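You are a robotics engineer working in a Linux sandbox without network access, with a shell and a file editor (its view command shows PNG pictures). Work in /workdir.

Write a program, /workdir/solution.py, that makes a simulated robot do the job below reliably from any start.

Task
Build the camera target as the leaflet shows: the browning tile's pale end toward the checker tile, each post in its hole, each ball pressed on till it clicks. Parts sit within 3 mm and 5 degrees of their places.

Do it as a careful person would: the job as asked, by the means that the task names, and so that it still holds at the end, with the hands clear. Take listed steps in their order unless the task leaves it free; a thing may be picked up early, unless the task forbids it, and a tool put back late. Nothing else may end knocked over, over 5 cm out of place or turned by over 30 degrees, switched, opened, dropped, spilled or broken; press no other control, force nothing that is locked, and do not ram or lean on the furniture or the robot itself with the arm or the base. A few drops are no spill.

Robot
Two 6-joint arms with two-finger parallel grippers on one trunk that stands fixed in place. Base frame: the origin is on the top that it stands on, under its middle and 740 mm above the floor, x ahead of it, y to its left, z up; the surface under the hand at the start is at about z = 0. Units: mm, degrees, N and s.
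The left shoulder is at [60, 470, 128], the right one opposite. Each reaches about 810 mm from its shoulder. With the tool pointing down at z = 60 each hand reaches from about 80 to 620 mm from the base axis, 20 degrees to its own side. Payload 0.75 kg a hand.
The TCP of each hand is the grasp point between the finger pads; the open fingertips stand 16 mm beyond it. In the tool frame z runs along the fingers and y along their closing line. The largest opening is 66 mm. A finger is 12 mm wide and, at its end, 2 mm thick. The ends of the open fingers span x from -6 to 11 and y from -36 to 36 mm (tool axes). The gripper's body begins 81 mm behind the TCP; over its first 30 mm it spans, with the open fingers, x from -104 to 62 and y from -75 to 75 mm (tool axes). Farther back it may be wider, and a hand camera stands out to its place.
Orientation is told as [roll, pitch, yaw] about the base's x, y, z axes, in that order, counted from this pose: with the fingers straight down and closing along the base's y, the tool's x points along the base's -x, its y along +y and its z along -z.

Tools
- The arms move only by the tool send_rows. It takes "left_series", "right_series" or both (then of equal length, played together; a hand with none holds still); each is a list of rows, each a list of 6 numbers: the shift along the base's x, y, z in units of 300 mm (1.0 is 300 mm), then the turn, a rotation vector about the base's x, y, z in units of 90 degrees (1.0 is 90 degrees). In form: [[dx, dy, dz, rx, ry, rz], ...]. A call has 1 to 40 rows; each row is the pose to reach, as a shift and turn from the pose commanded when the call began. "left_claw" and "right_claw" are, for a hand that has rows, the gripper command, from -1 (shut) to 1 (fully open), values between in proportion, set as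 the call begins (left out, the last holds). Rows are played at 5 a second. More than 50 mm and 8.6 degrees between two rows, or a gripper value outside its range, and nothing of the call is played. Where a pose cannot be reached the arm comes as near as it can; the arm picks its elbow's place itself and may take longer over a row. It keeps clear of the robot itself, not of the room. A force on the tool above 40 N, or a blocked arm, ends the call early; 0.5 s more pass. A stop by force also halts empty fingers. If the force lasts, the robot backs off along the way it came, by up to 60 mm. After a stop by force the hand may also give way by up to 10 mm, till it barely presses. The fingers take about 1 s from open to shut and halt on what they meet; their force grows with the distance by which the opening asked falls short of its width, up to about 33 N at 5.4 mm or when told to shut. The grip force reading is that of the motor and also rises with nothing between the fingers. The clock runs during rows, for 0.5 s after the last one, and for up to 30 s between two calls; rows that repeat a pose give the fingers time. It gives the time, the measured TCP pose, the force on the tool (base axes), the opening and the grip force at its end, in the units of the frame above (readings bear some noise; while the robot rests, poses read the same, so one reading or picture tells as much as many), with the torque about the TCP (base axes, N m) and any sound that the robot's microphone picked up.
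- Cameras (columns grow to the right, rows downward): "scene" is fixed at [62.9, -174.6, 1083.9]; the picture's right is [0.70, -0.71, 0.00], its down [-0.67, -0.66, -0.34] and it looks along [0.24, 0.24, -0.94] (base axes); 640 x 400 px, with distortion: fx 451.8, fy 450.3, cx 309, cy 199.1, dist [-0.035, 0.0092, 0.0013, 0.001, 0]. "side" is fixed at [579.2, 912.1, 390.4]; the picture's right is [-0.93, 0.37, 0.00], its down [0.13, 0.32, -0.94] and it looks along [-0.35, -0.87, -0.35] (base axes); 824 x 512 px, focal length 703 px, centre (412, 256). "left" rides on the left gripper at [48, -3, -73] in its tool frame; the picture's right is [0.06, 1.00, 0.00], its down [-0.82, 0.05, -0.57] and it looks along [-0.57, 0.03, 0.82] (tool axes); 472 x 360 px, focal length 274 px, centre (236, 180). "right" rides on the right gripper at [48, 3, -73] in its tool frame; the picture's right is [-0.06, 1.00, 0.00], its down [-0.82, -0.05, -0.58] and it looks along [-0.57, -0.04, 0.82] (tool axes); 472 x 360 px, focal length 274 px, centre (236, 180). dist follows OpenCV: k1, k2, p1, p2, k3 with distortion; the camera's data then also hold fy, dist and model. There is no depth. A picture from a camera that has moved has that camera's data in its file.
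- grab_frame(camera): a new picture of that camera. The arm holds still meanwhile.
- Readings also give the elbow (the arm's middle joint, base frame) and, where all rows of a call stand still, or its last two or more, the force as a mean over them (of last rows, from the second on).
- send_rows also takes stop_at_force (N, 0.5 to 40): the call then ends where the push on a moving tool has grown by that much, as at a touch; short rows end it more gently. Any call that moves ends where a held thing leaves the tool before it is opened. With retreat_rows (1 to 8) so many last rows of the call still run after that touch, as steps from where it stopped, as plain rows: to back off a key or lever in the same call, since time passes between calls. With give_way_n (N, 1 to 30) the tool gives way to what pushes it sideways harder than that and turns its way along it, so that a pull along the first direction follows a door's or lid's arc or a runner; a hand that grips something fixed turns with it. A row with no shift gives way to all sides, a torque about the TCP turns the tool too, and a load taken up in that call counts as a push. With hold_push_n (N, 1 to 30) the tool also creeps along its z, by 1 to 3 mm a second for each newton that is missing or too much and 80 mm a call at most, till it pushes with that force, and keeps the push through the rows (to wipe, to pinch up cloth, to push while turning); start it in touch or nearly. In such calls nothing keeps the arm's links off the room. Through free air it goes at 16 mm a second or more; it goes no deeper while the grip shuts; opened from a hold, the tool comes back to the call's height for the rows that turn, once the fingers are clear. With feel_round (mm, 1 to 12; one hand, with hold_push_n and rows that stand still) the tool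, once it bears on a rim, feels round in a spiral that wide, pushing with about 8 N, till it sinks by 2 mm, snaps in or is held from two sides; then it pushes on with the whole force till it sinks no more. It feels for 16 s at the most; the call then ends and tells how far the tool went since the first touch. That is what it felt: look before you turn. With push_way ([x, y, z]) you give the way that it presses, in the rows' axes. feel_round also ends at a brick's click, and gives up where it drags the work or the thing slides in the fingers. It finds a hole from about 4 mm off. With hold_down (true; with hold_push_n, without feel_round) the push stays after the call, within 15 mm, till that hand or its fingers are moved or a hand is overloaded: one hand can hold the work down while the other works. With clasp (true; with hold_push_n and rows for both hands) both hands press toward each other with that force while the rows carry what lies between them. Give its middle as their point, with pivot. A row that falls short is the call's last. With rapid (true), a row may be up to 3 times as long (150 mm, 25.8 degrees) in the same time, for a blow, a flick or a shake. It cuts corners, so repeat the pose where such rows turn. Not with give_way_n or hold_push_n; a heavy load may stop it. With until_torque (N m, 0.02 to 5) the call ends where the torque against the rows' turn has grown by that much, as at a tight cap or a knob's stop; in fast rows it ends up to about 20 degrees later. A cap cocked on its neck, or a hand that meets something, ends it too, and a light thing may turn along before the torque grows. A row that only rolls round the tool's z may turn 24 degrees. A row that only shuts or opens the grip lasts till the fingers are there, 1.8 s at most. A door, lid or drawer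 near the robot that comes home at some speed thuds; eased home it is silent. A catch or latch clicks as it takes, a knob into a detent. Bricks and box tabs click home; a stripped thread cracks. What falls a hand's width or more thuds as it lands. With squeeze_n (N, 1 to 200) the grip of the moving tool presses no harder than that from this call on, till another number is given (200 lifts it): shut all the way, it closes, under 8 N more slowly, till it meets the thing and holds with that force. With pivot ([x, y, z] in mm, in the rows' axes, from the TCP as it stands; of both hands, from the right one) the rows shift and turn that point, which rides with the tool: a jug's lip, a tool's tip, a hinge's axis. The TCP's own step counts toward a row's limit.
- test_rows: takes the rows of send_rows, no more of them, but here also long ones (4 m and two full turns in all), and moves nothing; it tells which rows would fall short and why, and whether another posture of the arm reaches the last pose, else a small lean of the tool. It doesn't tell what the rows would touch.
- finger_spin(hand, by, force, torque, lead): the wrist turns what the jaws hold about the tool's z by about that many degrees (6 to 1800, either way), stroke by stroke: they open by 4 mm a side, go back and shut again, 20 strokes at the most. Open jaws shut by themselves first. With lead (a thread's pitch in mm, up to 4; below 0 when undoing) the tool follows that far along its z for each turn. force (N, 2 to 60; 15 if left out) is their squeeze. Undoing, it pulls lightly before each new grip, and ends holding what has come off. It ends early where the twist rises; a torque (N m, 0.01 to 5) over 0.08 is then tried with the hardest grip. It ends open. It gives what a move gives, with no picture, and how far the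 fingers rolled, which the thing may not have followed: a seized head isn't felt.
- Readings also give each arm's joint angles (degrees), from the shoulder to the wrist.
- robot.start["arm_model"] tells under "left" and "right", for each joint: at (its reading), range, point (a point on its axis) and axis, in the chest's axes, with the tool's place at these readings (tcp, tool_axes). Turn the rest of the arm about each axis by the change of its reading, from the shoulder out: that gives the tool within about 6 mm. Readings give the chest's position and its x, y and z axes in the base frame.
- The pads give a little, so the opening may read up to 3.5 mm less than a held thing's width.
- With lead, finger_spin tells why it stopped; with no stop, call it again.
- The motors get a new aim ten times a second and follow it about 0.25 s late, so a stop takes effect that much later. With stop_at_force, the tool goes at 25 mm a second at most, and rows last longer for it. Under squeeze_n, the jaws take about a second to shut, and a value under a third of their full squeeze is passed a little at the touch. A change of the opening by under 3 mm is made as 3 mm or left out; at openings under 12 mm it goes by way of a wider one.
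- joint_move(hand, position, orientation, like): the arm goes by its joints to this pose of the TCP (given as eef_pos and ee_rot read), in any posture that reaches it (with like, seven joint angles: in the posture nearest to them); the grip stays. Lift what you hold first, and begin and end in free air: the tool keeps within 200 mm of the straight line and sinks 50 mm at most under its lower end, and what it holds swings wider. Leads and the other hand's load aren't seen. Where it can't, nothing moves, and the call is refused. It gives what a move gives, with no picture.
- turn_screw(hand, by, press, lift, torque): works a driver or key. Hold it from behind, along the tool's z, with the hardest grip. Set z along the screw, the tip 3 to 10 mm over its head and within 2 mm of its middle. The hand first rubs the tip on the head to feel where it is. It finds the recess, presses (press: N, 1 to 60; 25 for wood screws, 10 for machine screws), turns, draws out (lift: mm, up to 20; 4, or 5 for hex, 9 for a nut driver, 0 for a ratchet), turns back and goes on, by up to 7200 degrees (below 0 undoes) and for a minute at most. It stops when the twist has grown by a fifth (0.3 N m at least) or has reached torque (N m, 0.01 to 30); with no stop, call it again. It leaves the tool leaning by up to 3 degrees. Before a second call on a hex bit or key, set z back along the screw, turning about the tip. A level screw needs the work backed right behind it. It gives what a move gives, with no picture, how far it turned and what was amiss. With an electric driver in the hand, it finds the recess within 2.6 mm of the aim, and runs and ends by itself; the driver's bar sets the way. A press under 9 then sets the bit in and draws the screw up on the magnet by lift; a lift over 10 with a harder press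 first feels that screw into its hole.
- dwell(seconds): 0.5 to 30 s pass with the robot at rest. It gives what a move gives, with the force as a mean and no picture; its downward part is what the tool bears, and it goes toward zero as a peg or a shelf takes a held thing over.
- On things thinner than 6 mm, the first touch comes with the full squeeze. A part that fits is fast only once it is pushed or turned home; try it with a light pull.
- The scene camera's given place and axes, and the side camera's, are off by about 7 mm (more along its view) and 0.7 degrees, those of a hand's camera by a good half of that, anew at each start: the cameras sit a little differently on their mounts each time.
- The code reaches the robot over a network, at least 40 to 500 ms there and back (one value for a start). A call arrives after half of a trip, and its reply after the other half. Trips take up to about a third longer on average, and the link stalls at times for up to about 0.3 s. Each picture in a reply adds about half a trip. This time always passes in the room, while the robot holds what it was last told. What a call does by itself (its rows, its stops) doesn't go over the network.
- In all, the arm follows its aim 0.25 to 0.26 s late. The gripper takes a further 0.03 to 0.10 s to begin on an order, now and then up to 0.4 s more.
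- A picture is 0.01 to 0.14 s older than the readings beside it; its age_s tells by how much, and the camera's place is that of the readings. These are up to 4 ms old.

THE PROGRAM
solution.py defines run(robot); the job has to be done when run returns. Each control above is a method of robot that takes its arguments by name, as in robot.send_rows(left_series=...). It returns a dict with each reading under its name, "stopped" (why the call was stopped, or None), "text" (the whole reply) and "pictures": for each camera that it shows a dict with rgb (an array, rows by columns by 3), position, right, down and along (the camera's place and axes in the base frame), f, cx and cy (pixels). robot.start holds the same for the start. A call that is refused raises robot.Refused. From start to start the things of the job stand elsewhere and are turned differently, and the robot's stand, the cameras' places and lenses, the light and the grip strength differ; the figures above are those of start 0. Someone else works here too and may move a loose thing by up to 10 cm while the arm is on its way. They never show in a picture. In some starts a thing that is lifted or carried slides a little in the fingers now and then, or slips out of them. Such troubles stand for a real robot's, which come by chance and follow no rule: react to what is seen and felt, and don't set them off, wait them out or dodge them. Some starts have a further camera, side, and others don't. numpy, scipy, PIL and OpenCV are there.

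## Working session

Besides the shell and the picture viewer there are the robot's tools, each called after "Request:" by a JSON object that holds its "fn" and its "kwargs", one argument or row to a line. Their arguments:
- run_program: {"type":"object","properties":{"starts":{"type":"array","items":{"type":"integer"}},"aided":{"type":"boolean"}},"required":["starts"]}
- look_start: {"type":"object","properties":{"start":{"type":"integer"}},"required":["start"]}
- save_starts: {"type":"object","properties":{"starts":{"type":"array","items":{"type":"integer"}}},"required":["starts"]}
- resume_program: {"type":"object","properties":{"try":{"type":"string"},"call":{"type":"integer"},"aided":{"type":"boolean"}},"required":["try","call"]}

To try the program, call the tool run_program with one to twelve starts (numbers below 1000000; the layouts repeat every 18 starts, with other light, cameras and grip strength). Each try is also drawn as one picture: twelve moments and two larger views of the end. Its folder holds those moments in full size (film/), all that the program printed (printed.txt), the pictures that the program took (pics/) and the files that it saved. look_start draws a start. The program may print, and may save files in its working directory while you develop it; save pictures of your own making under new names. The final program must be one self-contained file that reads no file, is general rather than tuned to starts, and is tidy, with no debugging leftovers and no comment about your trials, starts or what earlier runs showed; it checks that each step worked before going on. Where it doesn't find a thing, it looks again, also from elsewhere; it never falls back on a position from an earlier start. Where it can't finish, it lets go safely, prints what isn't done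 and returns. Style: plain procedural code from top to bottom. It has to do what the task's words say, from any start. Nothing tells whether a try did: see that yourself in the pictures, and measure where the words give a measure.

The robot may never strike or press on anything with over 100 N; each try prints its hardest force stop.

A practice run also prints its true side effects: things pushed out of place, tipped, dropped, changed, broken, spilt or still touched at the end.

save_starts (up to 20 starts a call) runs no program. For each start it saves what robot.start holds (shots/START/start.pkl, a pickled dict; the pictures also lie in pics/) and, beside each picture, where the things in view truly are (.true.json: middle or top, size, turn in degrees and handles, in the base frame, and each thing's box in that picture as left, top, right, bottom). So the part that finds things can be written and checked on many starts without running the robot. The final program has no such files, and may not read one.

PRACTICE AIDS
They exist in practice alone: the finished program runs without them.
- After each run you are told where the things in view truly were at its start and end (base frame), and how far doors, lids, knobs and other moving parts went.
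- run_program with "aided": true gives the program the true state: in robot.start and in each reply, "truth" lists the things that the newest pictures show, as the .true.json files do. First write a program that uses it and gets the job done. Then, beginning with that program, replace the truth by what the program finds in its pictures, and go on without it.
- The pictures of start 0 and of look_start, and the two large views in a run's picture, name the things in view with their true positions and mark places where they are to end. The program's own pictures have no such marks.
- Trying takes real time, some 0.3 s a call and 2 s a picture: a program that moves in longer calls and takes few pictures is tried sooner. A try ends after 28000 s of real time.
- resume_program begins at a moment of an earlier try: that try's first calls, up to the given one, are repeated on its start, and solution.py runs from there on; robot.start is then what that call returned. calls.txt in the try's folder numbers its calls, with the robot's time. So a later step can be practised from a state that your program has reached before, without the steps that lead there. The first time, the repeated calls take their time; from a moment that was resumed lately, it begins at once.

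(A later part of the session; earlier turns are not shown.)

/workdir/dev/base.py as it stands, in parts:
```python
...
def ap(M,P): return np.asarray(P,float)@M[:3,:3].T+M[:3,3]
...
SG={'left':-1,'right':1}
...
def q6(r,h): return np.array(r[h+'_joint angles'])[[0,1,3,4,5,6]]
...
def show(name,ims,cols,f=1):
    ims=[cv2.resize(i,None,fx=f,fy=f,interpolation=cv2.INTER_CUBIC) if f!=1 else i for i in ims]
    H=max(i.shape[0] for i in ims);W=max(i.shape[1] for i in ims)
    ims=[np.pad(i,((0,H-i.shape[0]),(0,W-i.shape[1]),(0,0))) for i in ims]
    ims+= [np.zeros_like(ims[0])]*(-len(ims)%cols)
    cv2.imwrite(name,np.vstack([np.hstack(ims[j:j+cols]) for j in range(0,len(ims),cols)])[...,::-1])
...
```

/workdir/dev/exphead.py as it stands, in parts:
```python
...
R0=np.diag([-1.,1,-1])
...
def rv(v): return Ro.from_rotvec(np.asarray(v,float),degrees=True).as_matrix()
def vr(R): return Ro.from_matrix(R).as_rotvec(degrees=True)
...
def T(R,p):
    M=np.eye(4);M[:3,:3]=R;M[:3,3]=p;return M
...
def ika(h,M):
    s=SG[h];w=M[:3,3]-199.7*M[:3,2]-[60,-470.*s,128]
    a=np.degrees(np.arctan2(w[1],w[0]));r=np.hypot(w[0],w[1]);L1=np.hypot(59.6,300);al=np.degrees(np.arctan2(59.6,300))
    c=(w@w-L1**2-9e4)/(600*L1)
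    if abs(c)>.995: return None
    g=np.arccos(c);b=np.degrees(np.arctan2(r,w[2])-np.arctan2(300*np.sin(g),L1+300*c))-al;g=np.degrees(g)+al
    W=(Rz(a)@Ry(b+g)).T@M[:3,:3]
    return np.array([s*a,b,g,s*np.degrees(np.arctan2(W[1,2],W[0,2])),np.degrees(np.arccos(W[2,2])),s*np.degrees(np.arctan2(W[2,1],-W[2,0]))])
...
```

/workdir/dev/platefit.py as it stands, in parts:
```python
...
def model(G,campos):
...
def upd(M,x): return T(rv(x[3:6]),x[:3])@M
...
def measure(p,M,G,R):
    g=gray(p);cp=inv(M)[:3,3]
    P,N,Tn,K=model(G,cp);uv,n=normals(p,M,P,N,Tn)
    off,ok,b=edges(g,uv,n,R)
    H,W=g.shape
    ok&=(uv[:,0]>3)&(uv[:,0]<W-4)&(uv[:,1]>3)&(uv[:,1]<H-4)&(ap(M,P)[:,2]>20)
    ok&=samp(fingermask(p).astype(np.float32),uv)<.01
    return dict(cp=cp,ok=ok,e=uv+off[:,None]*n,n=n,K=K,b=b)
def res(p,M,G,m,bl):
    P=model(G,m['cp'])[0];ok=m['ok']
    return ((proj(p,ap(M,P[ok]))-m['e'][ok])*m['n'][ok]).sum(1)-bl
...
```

View /workdir/tmp/a.png

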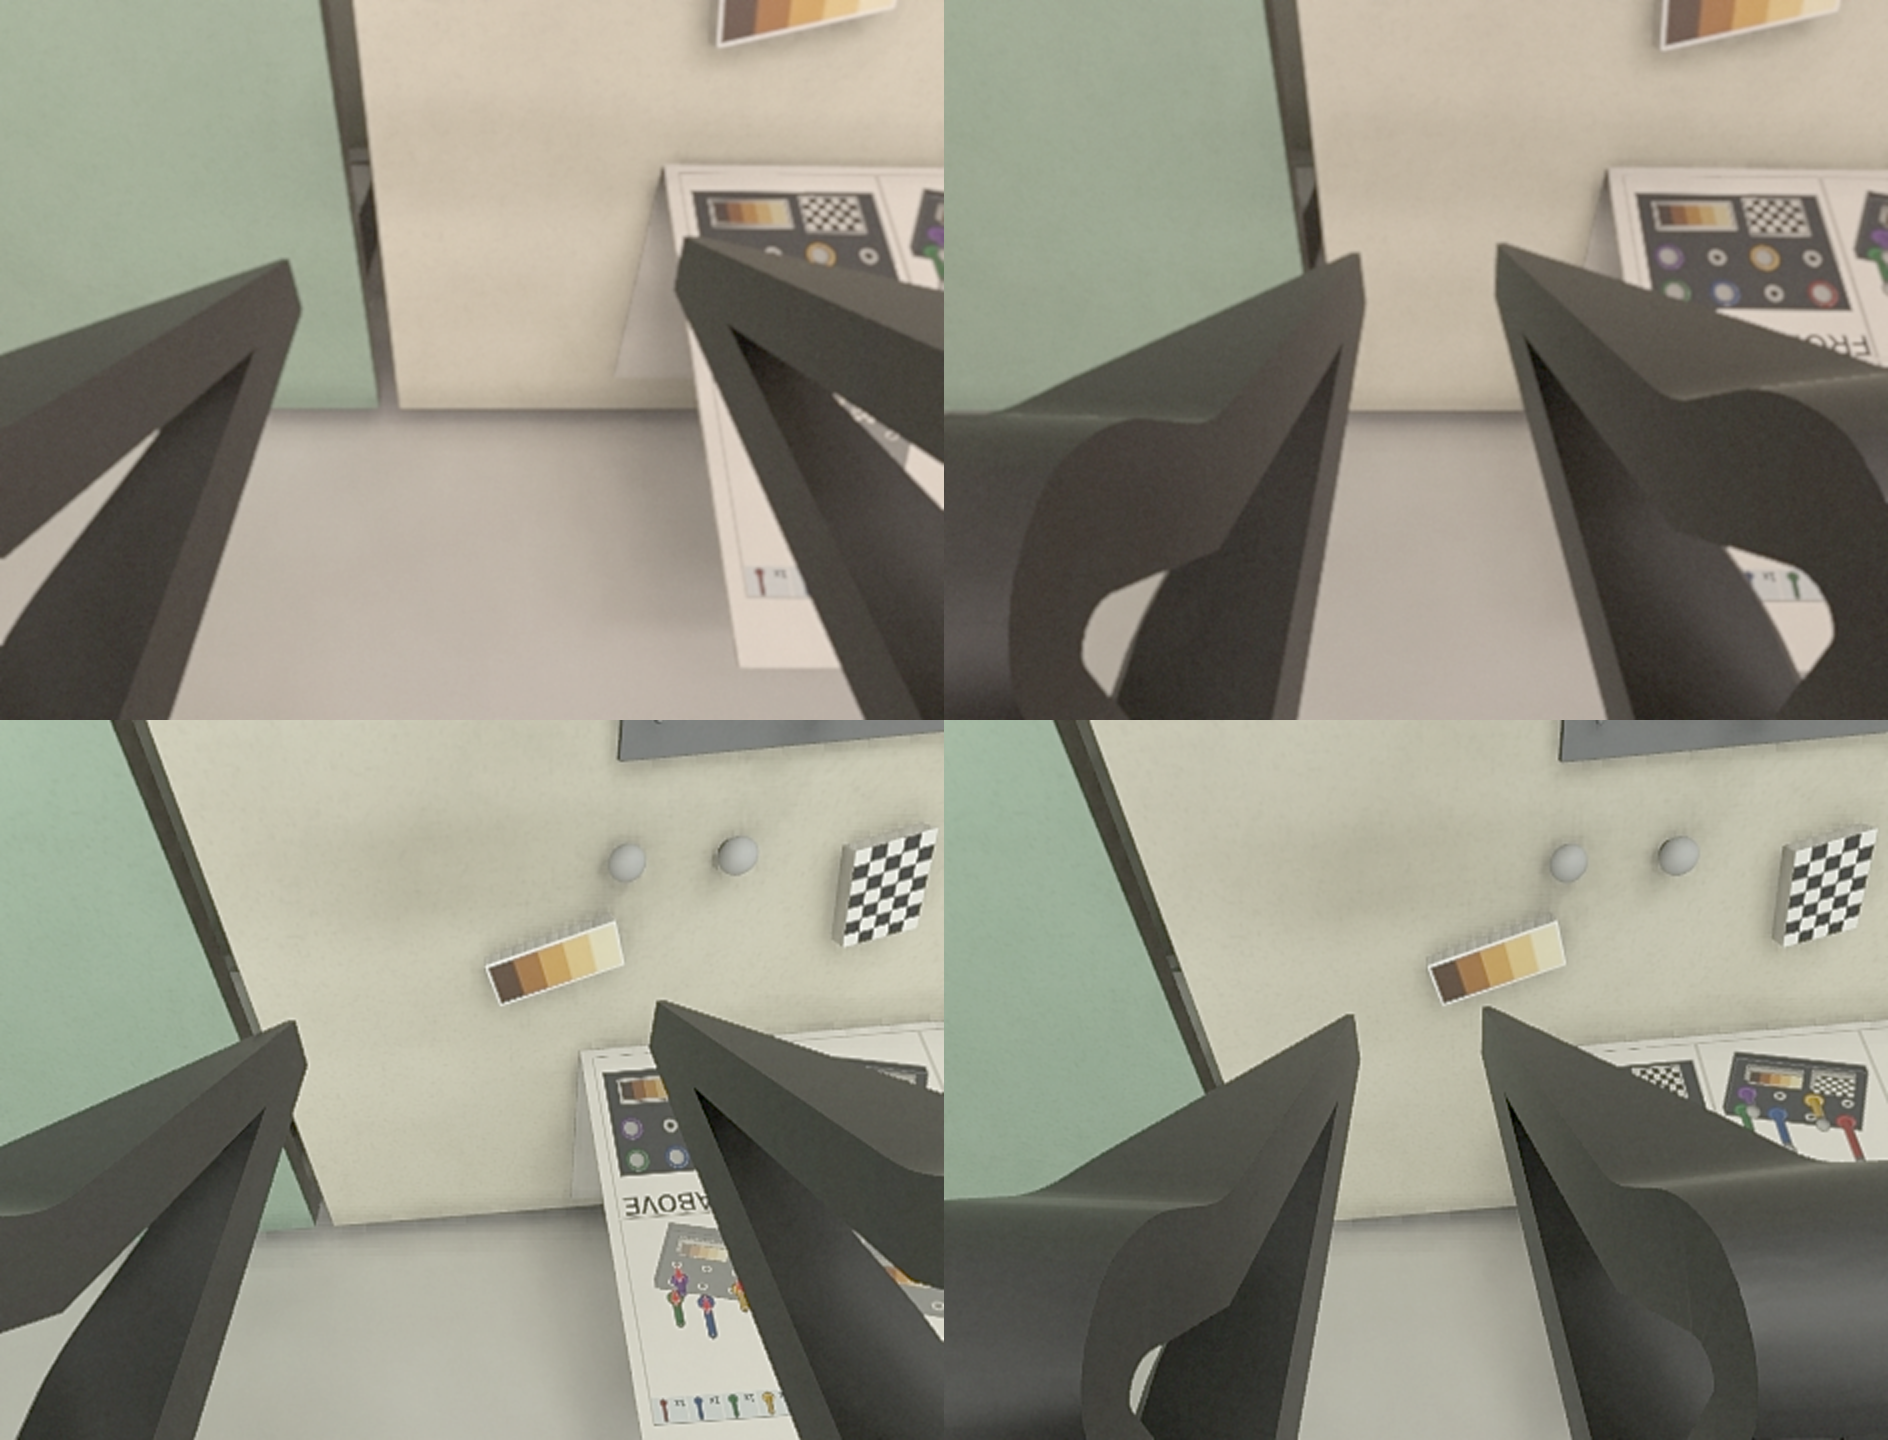

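View /workdir/tmp/b.png

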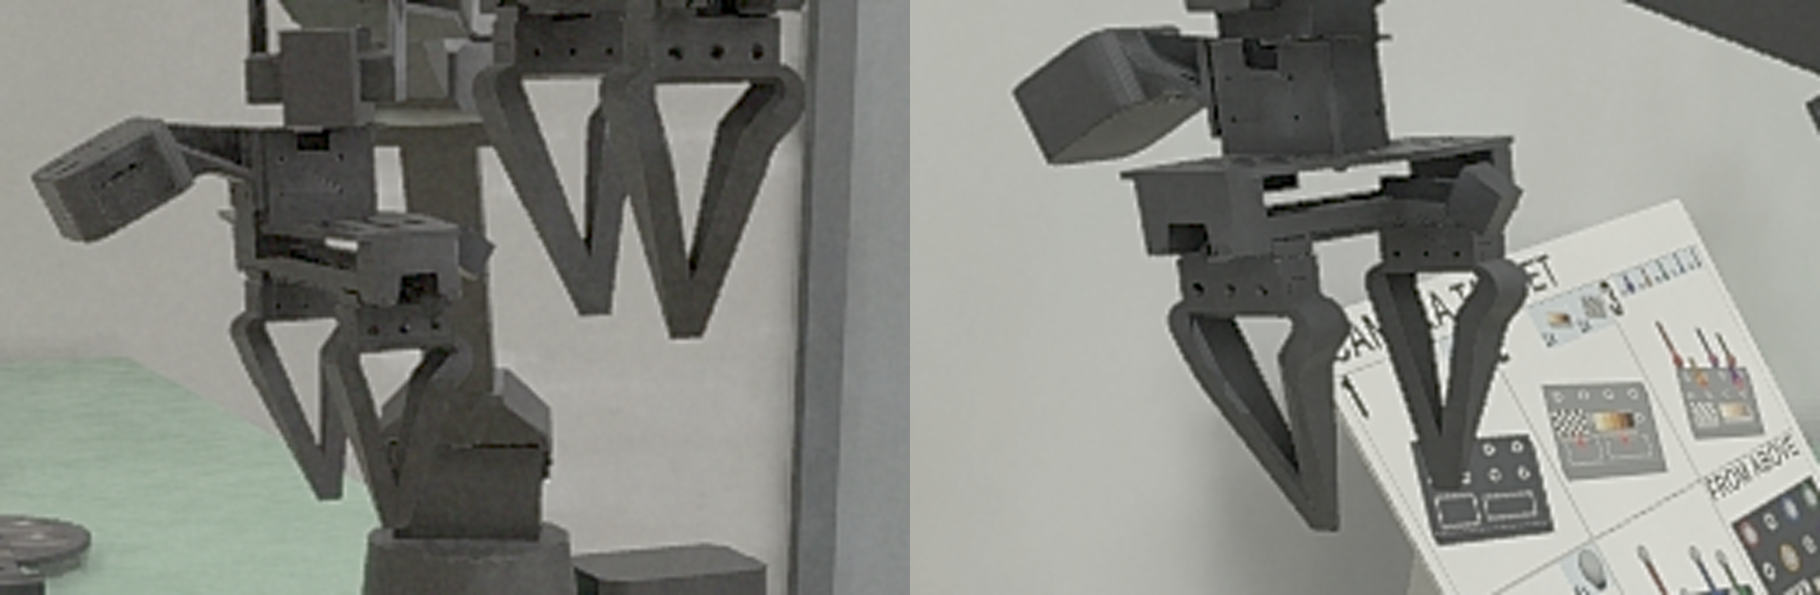

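```bash
cd /workdir; cat > tmp/t6.py <<'E'
import sys;sys.path.insert(0,'dev')
import platefit
from platefit import *
gam=float(sys.argv[1])
platefit.gray=lambda p:(255*(p['rgb'].astype(np.float32)/255)**gam).mean(2)*(1.5 if gam>1 else 1)
G={'ro': 10.5, 'ri': 5, 'y1': 62, 'y2': 12, 'cx': -58.2, 'cy': -50.1, 'bx': 48.2, 'by': -50.1, 'gi': 1.4, 'go': 3.06, 'h': 3.07, 'b': 0, 'zr': 0, 'hi': 4.37}
for d in('19','26','30'):
    L=[e for e in pickle.load(open(f'runs/006_start{d}/log.pkl','rb')) if e['k']=='pic' and e['tag']=='cal']
    O=pickle.load(open(f'runs/006_start{d}/cal.pkl','rb'))
    for h in SG:
        R=[]
        for e,o in zip(L,O):
            if o['h']!=h: continue
            p=e['p'];M=o['Mc'];m=measure(p,M,G,2);k=m['ok']
            m['ok']=k&np.isin(m['K'],(0,1,6))
            r=least_squares(lambda x:res(p,upd(M,x),dict(G,ro=x[7],ri=x[8]),m,x[6]),np.r_[np.zeros(7),10.5,5],loss='cauchy',f_scale=.3,max_nfev=6)
            M=upd(M,r.x);m['ok']=k;f=res(p,M,dict(G,ro=r.x[7],ri=r.x[8]),m,0);K=m['K'][k];sc=ap(M,model(G,m['cp'])[0])[k,2]/273.8
            R.append([np.median((f*sc)[K==j]) if (K==j).any() else np.nan for j in range(7)]+[r.x[7],r.x[8],r.x[6],sc.mean()])
        R=np.array(R);print(gam,d,h,np.nanmedian(R,0))
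E
export OMP_NUM_THREADS=1; (python3 tmp/t6.py 1 > tmp/o1 &  python3 tmp/t6.py 2.2 > tmp/o2; wait); cat tmp/o1 tmp/o2
python3 - <<'E'
import sys;sys.path.insert(0,'dev')
from base import *
L=pickle.load(open('runs/004_start9/log.pkl','rb'))
I={t:r['pictures'][c]['rgb'] for t,c,cm,r,l in L}
S=pickle.load(open('shots/12/start.pkl','rb'))
g=lambda x:(255*(x/255.)**.6).astype(np.uint8)
show('tmp/a.png',[g(I['c'][40:140,200:300]),g(I['o'][60:160,170:270]),g(I['e'][40:140,0:100]),g(I['p'][260:360,180:280]),g(S['pictures']['right']['rgb'][20:120,300:400]),g(S['pictures']['right']['rgb'][0:100,0:100]),g(I['j'][60:160,280:380]),g(I['j'][40:140,100:200])],4,4.5)
E
```

```text
1.0 19 left [ 0.29  0.32 -0.36  0.56  0.51  0.06  0.39 10.37  4.89  0.31  1.14]
1.0 19 right [ 0.4   0.51 -0.36  0.7   0.58 -0.02  0.63 10.34  4.9   0.43  1.09]
1.0 26 left [ 0.22  0.23 -1.34  0.56  0.18 -1.26  0.26 10.29  5.19  0.21  1.18]
1.0 26 right [ 0.32  0.33 -0.91  0.47  0.3  -0.44  0.35 10.23  5.11  0.3   1.14]
1.0 30 left [ 0.39  0.41 -0.27  0.56  0.37 -0.24  0.5  10.26  5.    0.36  1.25]
1.0 30 right [ 0.37  0.38 -0.2   0.53  0.35 -0.18  0.43 10.26  5.02  0.33  1.2 ]
2.2 19 left [ 0.2   0.2  -0.59  0.42  0.44 -0.35  0.22 10.3   5.28  0.18  1.14]
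2.2 19 right [ 0.24  0.24 -0.78  0.66  0.47 -0.6   0.31 10.21  5.29  0.25  1.09]
2.2 26 left [ 0.2   0.21 -1.36  0.59  0.16 -1.28  0.24 10.32  5.3   0.19  1.18]
2.2 26 right [ 0.26  0.25 -1.22  0.43  0.25 -0.59  0.29 10.19  5.32  0.22  1.14]
2.2 30 left [ 0.21  0.22 -0.48  0.43  0.23 -0.52  0.29 10.28  5.29  0.22  1.25]
2.2 30 right [ 0.2   0.19 -0.52  0.45  0.11 -0.55  0.25 10.29  5.26  0.18  1.2 ]
```

View /workdir/tmp/a.png

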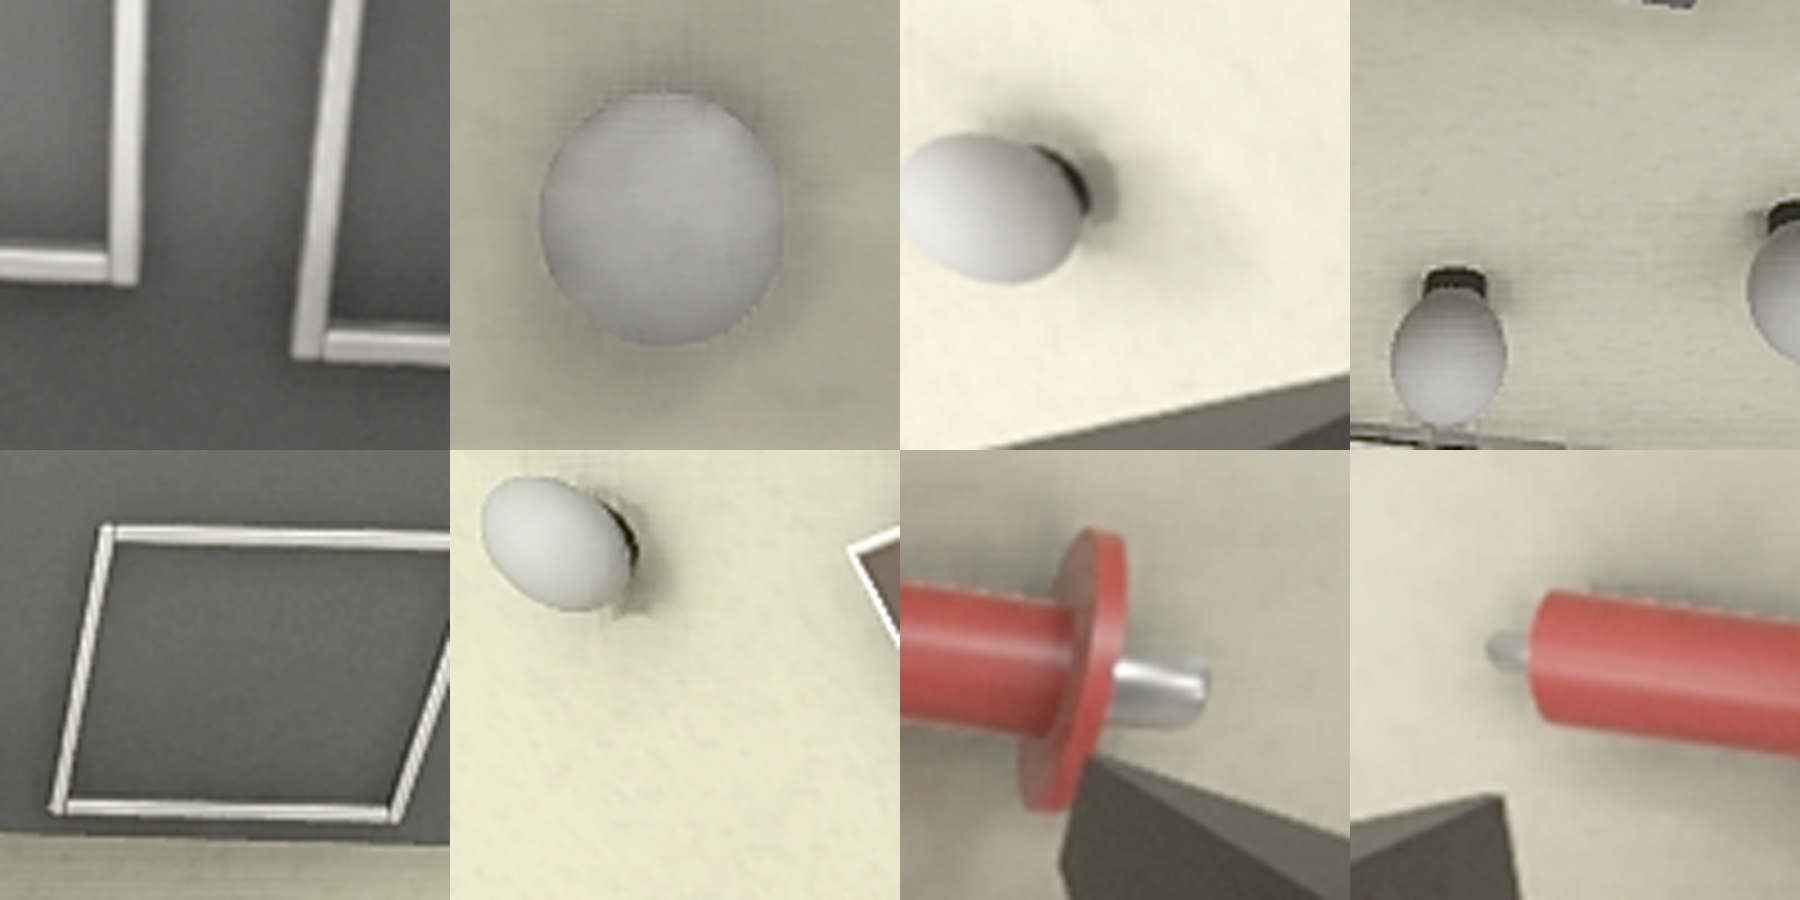

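```bash
cd /workdir; cat > tmp/t7.py <<'E'
import sys;sys.path.insert(0,'dev')
from base import *
from exphead import ika
for d in('19','20','26','30'):
    L=pickle.load(open(f'runs/006_start{d}/log.pkl','rb'))
    for h in SG:
        D=[];prev=None
        for e in L:
            if e['k']=='pic': continue
            qc=ika(h,e['cmd'][h])
            if prev is not None and qc is not None and np.abs(qc-prev).max()>5 and qc[2]>32: D.append((e['cmd'][h],q6(e['r'],h),np.sign(qc-prev)*(abs(qc-prev)>4),e['r'][h+'_force']))
            prev=qc
        def f(x,raw=False):
            R=[]
            for C,q,s,F in D:
                qc=ika(h,T(C[:3,:3]@rv(x[3:6]),C[:3,3]+x[:3]))
                g2=np.sin(np.radians(q[1]+11))+.6*np.sin(np.radians(q[1]+q[2]));g3=np.sin(np.radians(q[1]+q[2]))
                R.append((q-qc+s*x[6:12]-np.r_[0,x[12]*g2,x[13]*g3,0,0,0])*(s!=0))
            return np.array(R) if raw else np.r_[np.ravel(R),x[:3]/100]
        r=least_squares(f,np.zeros(14),loss='soft_l1',f_scale=.3);x=r.x
        M0=L[0]['cmd'][h]
        print(d,h[0],'off',x[:3].round(1),'cmd0',(M0[:3,3]+x[:3]).round(1),'rot0',vr(M0[:3,:3]@rv(x[3:6])@R0.T).round(1),'read',L[0]['r'][h+'_ee_rot'],'delta',x[6:12],'sag',x[12:],'rms',f(x,True).std(0))
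E
python3 tmp/t7.py | tr -s ' '
```

```text
19 l off [-0.7 -0. 5.4] cmd0 [344. 375. 332.1] rot0 [ 0.1 0.1 -0.2] read [0.4, 1.0, -0.1] delta [0.17 0.28 0.42 0.17 0.07 0.34] sag [0.63 0.65] rms [0.23 0.19 0.17 0.09 0.14 0.21]
19 r off [ 0.5 -0.7 6.6] cmd0 [ 394.9 -470.6 208.6] rot0 [-0. 0.1 -0.1] read [-0.1, 1.2, -0.2] delta [0.26 0.66 0.59 0.26 0.1 0.36] sag [1. 0.55] rms [0.1 0.19 0.2 0.16 0.19 0.12]
20 l off [0.1 0.5 8.7] cmd0 [369.4 195.4 223.4] rot0 [-0.3 -0. -0.2] read [0.7, 0.9, -0.2] delta [0.24 0.54 0.54 0.31 0.27 0.41] sag [1.01 0.58] rms [0.21 0.18 0.32 0.16 0.21 0.16]
20 r off [ 0.1 -0.7 8.3] cmd0 [ 326.7 -131.7 258.9] rot0 [0. 0.1 0.4] read [-1.0, 0.8, 0.4] delta [0.14 0.46 0.59 0.13 0.13 0.21] sag [0.7 0.7] rms [0.21 0.22 0.25 0.08 0.27 0.15]
26 l off [-0.5 1.5 10.6] cmd0 [282.6 55.9 271.9] rot0 [-0.1 0.1 -0.5] read [1.1, 0.7, -0.4] delta [0.21 0.54 0.57 0.16 0.26 0.35] sag [0.95 0.72] rms [0.1 0.06 0.23 0.1 0.23 0.15]
26 r off [-1.1 0.2 6.5] cmd0 [ 290.6 -200.2 284.2] rot0 [0.2 0. 0.3] read [-0.7, 0.7, 0.2] delta [0.3 0.52 0.36 0.2 0.12 0.32] sag [0.87 0.6 ] rms [0.23 0.14 0.26 0.16 0.27 0.16]
30 l off [-0.2 0.3 10.4] cmd0 [337.9 101.8 225.2] rot0 [-0.1 -0. -0.3] read [1.0, 0.8, -0.2] delta [0.32 0.62 0.63 0.23 0.23 0.28] sag [0.97 0.73] rms [0.16 0.15 0.12 0.11 0.18 0.18]
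30 r off [-1.3 -1.6 7.5] cmd0 [ 305.8 -176.3 291.9] rot0 [ 0.1 -0. 0.2] read [-0.8, 0.7, 0.1] delta [0.31 0.55 0.47 0.19 0.16 0.19] sag [1.04 0.53] rms [0.15 0.27 0.17 0.18 0.21 0.23]
```

```bash
cd /workdir; ls; ls dev tmp runs; cat dev/base.py; cat dev/exphead.py
```

```text
dev
pics
runs
shots
solution.py
start0
tmp
dev:
base.py
exphead.py
platefit.py

runs:
002_start1
003_start9
004_start9
005_start20
005_start9
006_start18
006_start19
006_start20
006_start23
006_start26
006_start30
006_start32
006_start34

tmp:
a.png
all.txt
b.png
leaf.py
m0.png
m1.png
m2.png
mont.py
o1
o2
t1.py
t2.py
t3.py
t4.py
t5.py
t6.py
t7.py
tab.py
import numpy as np, cv2, pickle
from scipy.spatial.transform import Rotation as Ro
from scipy import ndimage as ndi
from scipy.optimize import least_squares
np.set_printoptions(precision=2,suppress=True,linewidth=170)
R0=np.diag([-1.,1,-1])
def rot(rpy): return Ro.from_euler('xyz',rpy,degrees=True).as_matrix()@R0
def rv(v): return Ro.from_rotvec(np.asarray(v,float),degrees=True).as_matrix()
def vr(R): return Ro.from_matrix(R).as_rotvec(degrees=True)
def Rz(a):
    c,s=np.cos(np.radians(a)),np.sin(np.radians(a)); return np.array([[c,-s,0],[s,c,0],[0,0,1.]])
def Ry(a):
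    c,s=np.cos(np.radians(a)),np.sin(np.radians(a)); return np.array([[c,0,s],[0,1.,0],[-s,0,c]])
def T(R,p):
    M=np.eye(4);M[:3,:3]=R;M[:3,3]=p;return M
def ap(M,P): return np.asarray(P,float)@M[:3,:3].T+M[:3,3]
inv=np.linalg.inv
def camT(p):
    R=np.array([p['right'],p['down'],p['along']]).T
    u,_,v=np.linalg.svd(R)
    return T(u@v,p['position'])
def proj(p,Pc):
    x=Pc[...,0]/Pc[...,2];y=Pc[...,1]/Pc[...,2]
    if 'dist' in p:
        k1,k2,p1,p2,k3=p['dist'];r=x*x+y*y;g=1+r*(k1+r*(k2+r*k3))
        x,y=x*g+2*p1*x*y+p2*(r+2*x*x),y*g+p1*(r+2*y*y)+2*p2*x*y
    return np.stack([p['f']*x+p['cx']-.5,p.get('fy',p['f'])*y+p['cy']-.5],-1)
SG={'left':-1,'right':1}
def fk(h,q):
    s=SG[h]
    R=Rz(s*q[0])@Ry(q[1]);p=np.array([60,-470.*s,128])+R@[59.6,0,300]
    R=R@Ry(q[2]);p=p+R@[0,0,300]
    R=R@Rz(s*q[3])@Ry(q[4]);p=p+R@[0,0,199.7]
    return T(R@Rz(s*q[5]),p)
def q6(r,h): return np.array(r[h+'_joint angles'])[[0,1,3,4,5,6]]
def ik(h,M,q0):
    def f(q):
        N=fk(h,q);return np.r_[N[:3,3]-M[:3,3],3*vr(N[:3,:3]@M[:3,:3].T)]
    return least_squares(f,q0).x
def pose(r,h): return T(rot(r[h+'_ee_rot']),r[h+'_eef_pos'])
def show(name,ims,cols,f=1):
    ims=[cv2.resize(i,None,fx=f,fy=f,interpolation=cv2.INTER_CUBIC) if f!=1 else i for i in ims]
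    H=max(i.shape[0] for i in ims);W=max(i.shape[1] for i in ims)
    ims=[np.pad(i,((0,H-i.shape[0]),(0,W-i.shape[1]),(0,0))) for i in ims]
    ims+= [np.zeros_like(ims[0])]*(-len(ims)%cols)
    cv2.imwrite(name,np.vstack([np.hstack(ims[j:j+cols]) for j in range(0,len(ims),cols)])[...,::-1])
def rectify(p,M,x0,x1,y0,y1,z,res):
    # M: plane frame -> camera
    X,Y=np.meshgrid(np.arange(x0,x1,res),np.arange(y1,y0,-res))
    uv=proj(p,ap(M,np.stack([X,Y,X*0+z],-1))).astype(np.float32)
    return cv2.remap(p['rgb'],uv[...,0],uv[...,1],cv2.INTER_CUBIC)
import numpy as np, pickle, time, sys, os, cv2
from scipy.spatial.transform import Rotation as Ro
R0=np.diag([-1.,1,-1])
def rot(rpy): return Ro.from_euler('xyz',rpy,degrees=True).as_matrix()@R0
def rv(v): return Ro.from_rotvec(np.asarray(v,float),degrees=True).as_matrix()
def vr(R): return Ro.from_matrix(R).as_rotvec(degrees=True)
def Rz(a):
    c,s=np.cos(np.radians(a)),np.sin(np.radians(a)); return np.array([[c,-s,0],[s,c,0],[0,0,1.]])
def Ry(a):
    c,s=np.cos(np.radians(a)),np.sin(np.radians(a)); return np.array([[c,0,s],[0,1.,0],[-s,0,c]])
def T(R,p):
    M=np.eye(4);M[:3,:3]=R;M[:3,3]=p;return M
SG={'left':-1,'right':1}
def fk(h,q):
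    s=SG[h]
    R=Rz(s*q[0])@Ry(q[1]);p=np.array([60,-470.*s,128])+R@[59.6,0,300]
    R=R@Ry(q[2]);p=p+R@[0,0,300]
    R=R@Rz(s*q[3])@Ry(q[4]);p=p+R@[0,0,199.7]
    return T(R@Rz(s*q[5]),p)
def ika(h,M):
    s=SG[h];w=M[:3,3]-199.7*M[:3,2]-[60,-470.*s,128]
    a=np.degrees(np.arctan2(w[1],w[0]));r=np.hypot(w[0],w[1]);L1=np.hypot(59.6,300);al=np.degrees(np.arctan2(59.6,300))
    c=(w@w-L1**2-9e4)/(600*L1)
    if abs(c)>.995: return None
    g=np.arccos(c);b=np.degrees(np.arctan2(r,w[2])-np.arctan2(300*np.sin(g),L1+300*c))-al;g=np.degrees(g)+al
    W=(Rz(a)@Ry(b+g)).T@M[:3,:3]
    return np.array([s*a,b,g,s*np.degrees(np.arctan2(W[1,2],W[0,2])),np.degrees(np.arccos(W[2,2])),s*np.degrees(np.arctan2(W[2,1],-W[2,0]))])
def pose(r,h): return T(rot(r[h+'_ee_rot']),r[h+'_eef_pos'])
class Ex:
    def __init__(s,robot):
        s.r=robot;s.last=robot.start;s.log=[];s.cmd={h:pose(robot.start,h) for h in SG}
        s.log.append(dict(k='start',tag='start',r=robot.start,cmd=dict(s.cmd)))
    def play(s,paths,tag='',**kw):
        n=max(len(p) for p in paths.values())
        for i in range(0,n,40):
            a={}
            for h,P in paths.items():
                P=(list(P)+[P[-1]]*n)[i:min(n,i+40)];c=s.cmd[h]
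                a[h+'_series']=[[float(v) for v in np.r_[(M[:3,3]-c[:3,3])/300,vr(M[:3,:3]@c[:3,:3].T)/90]] for M in P];s.cmd[h]=P[-1]
            r=s.r.send_rows(**a,**kw);s.last=r
            s.log.append(dict(k='move',tag=tag,r=r,cmd=dict(s.cmd),kw=kw))
            if r['stopped']: print(tag,'STOPPED',r['stopped'])
        return r
    def jpath(s,h,q1,mm=44,deg=8):
        q0=ika(h,s.cmd[h]);q1=np.array(q1,float)
        for n in range(1,200):
            P=[fk(h,q0+(q1-q0)*k/n) for k in range(n+1)]
            if all(np.linalg.norm(a[:3,3]-b[:3,3])<mm and np.linalg.norm(vr(a[:3,:3]@b[:3,:3].T))<deg for a,b in zip(P,P[1:])): return P[1:]
    def cpath(s,h,M,mm=40,deg=8):
        c=s.cmd[h];d=M[:3,3]-c[:3,3];w=vr(M[:3,:3]@c[:3,:3].T)
        n=int(max(1,np.ceil(np.linalg.norm(d)/mm),np.ceil(np.linalg.norm(w)/deg)))
        return [T(rv(w*k/n)@c[:3,:3],c[:3,3]+d*k/n) for k in range(1,n+1)]
    def go(s,h,M,tag='',mm=40,hold=0,**kw): return s.play({h:s.cpath(h,M,mm)+[M]*hold},tag,**kw)
    def dwell(s,t,tag=''):
        r=s.r.dwell(seconds=t);s.last=r;s.log.append(dict(k='dwell',tag=tag,r=r,cmd=dict(s.cmd)));return r
    def pic(s,c,tag=''):
        r=s.r.grab_frame(camera=c);s.log.append(dict(k='pic',tag=tag,c=c,p=r['pictures'][c],r=s.last,truth=r.get('truth'),cmd=dict(s.cmd)));return r['pictures'][c]
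    def park(s):
        s.play({h:s.cpath(h,T(s.cmd[h][:3,:3],np.r_[s.cmd[h][:2,3],max(300,s.cmd[h][2,3])])) for h in SG},'up')
        s.play({h:s.jpath(h,[-80,-20,95,0,100,0]) for h in SG},'park')
    def save(s): pickle.dump(s.log,open('log.pkl','wb'))
```

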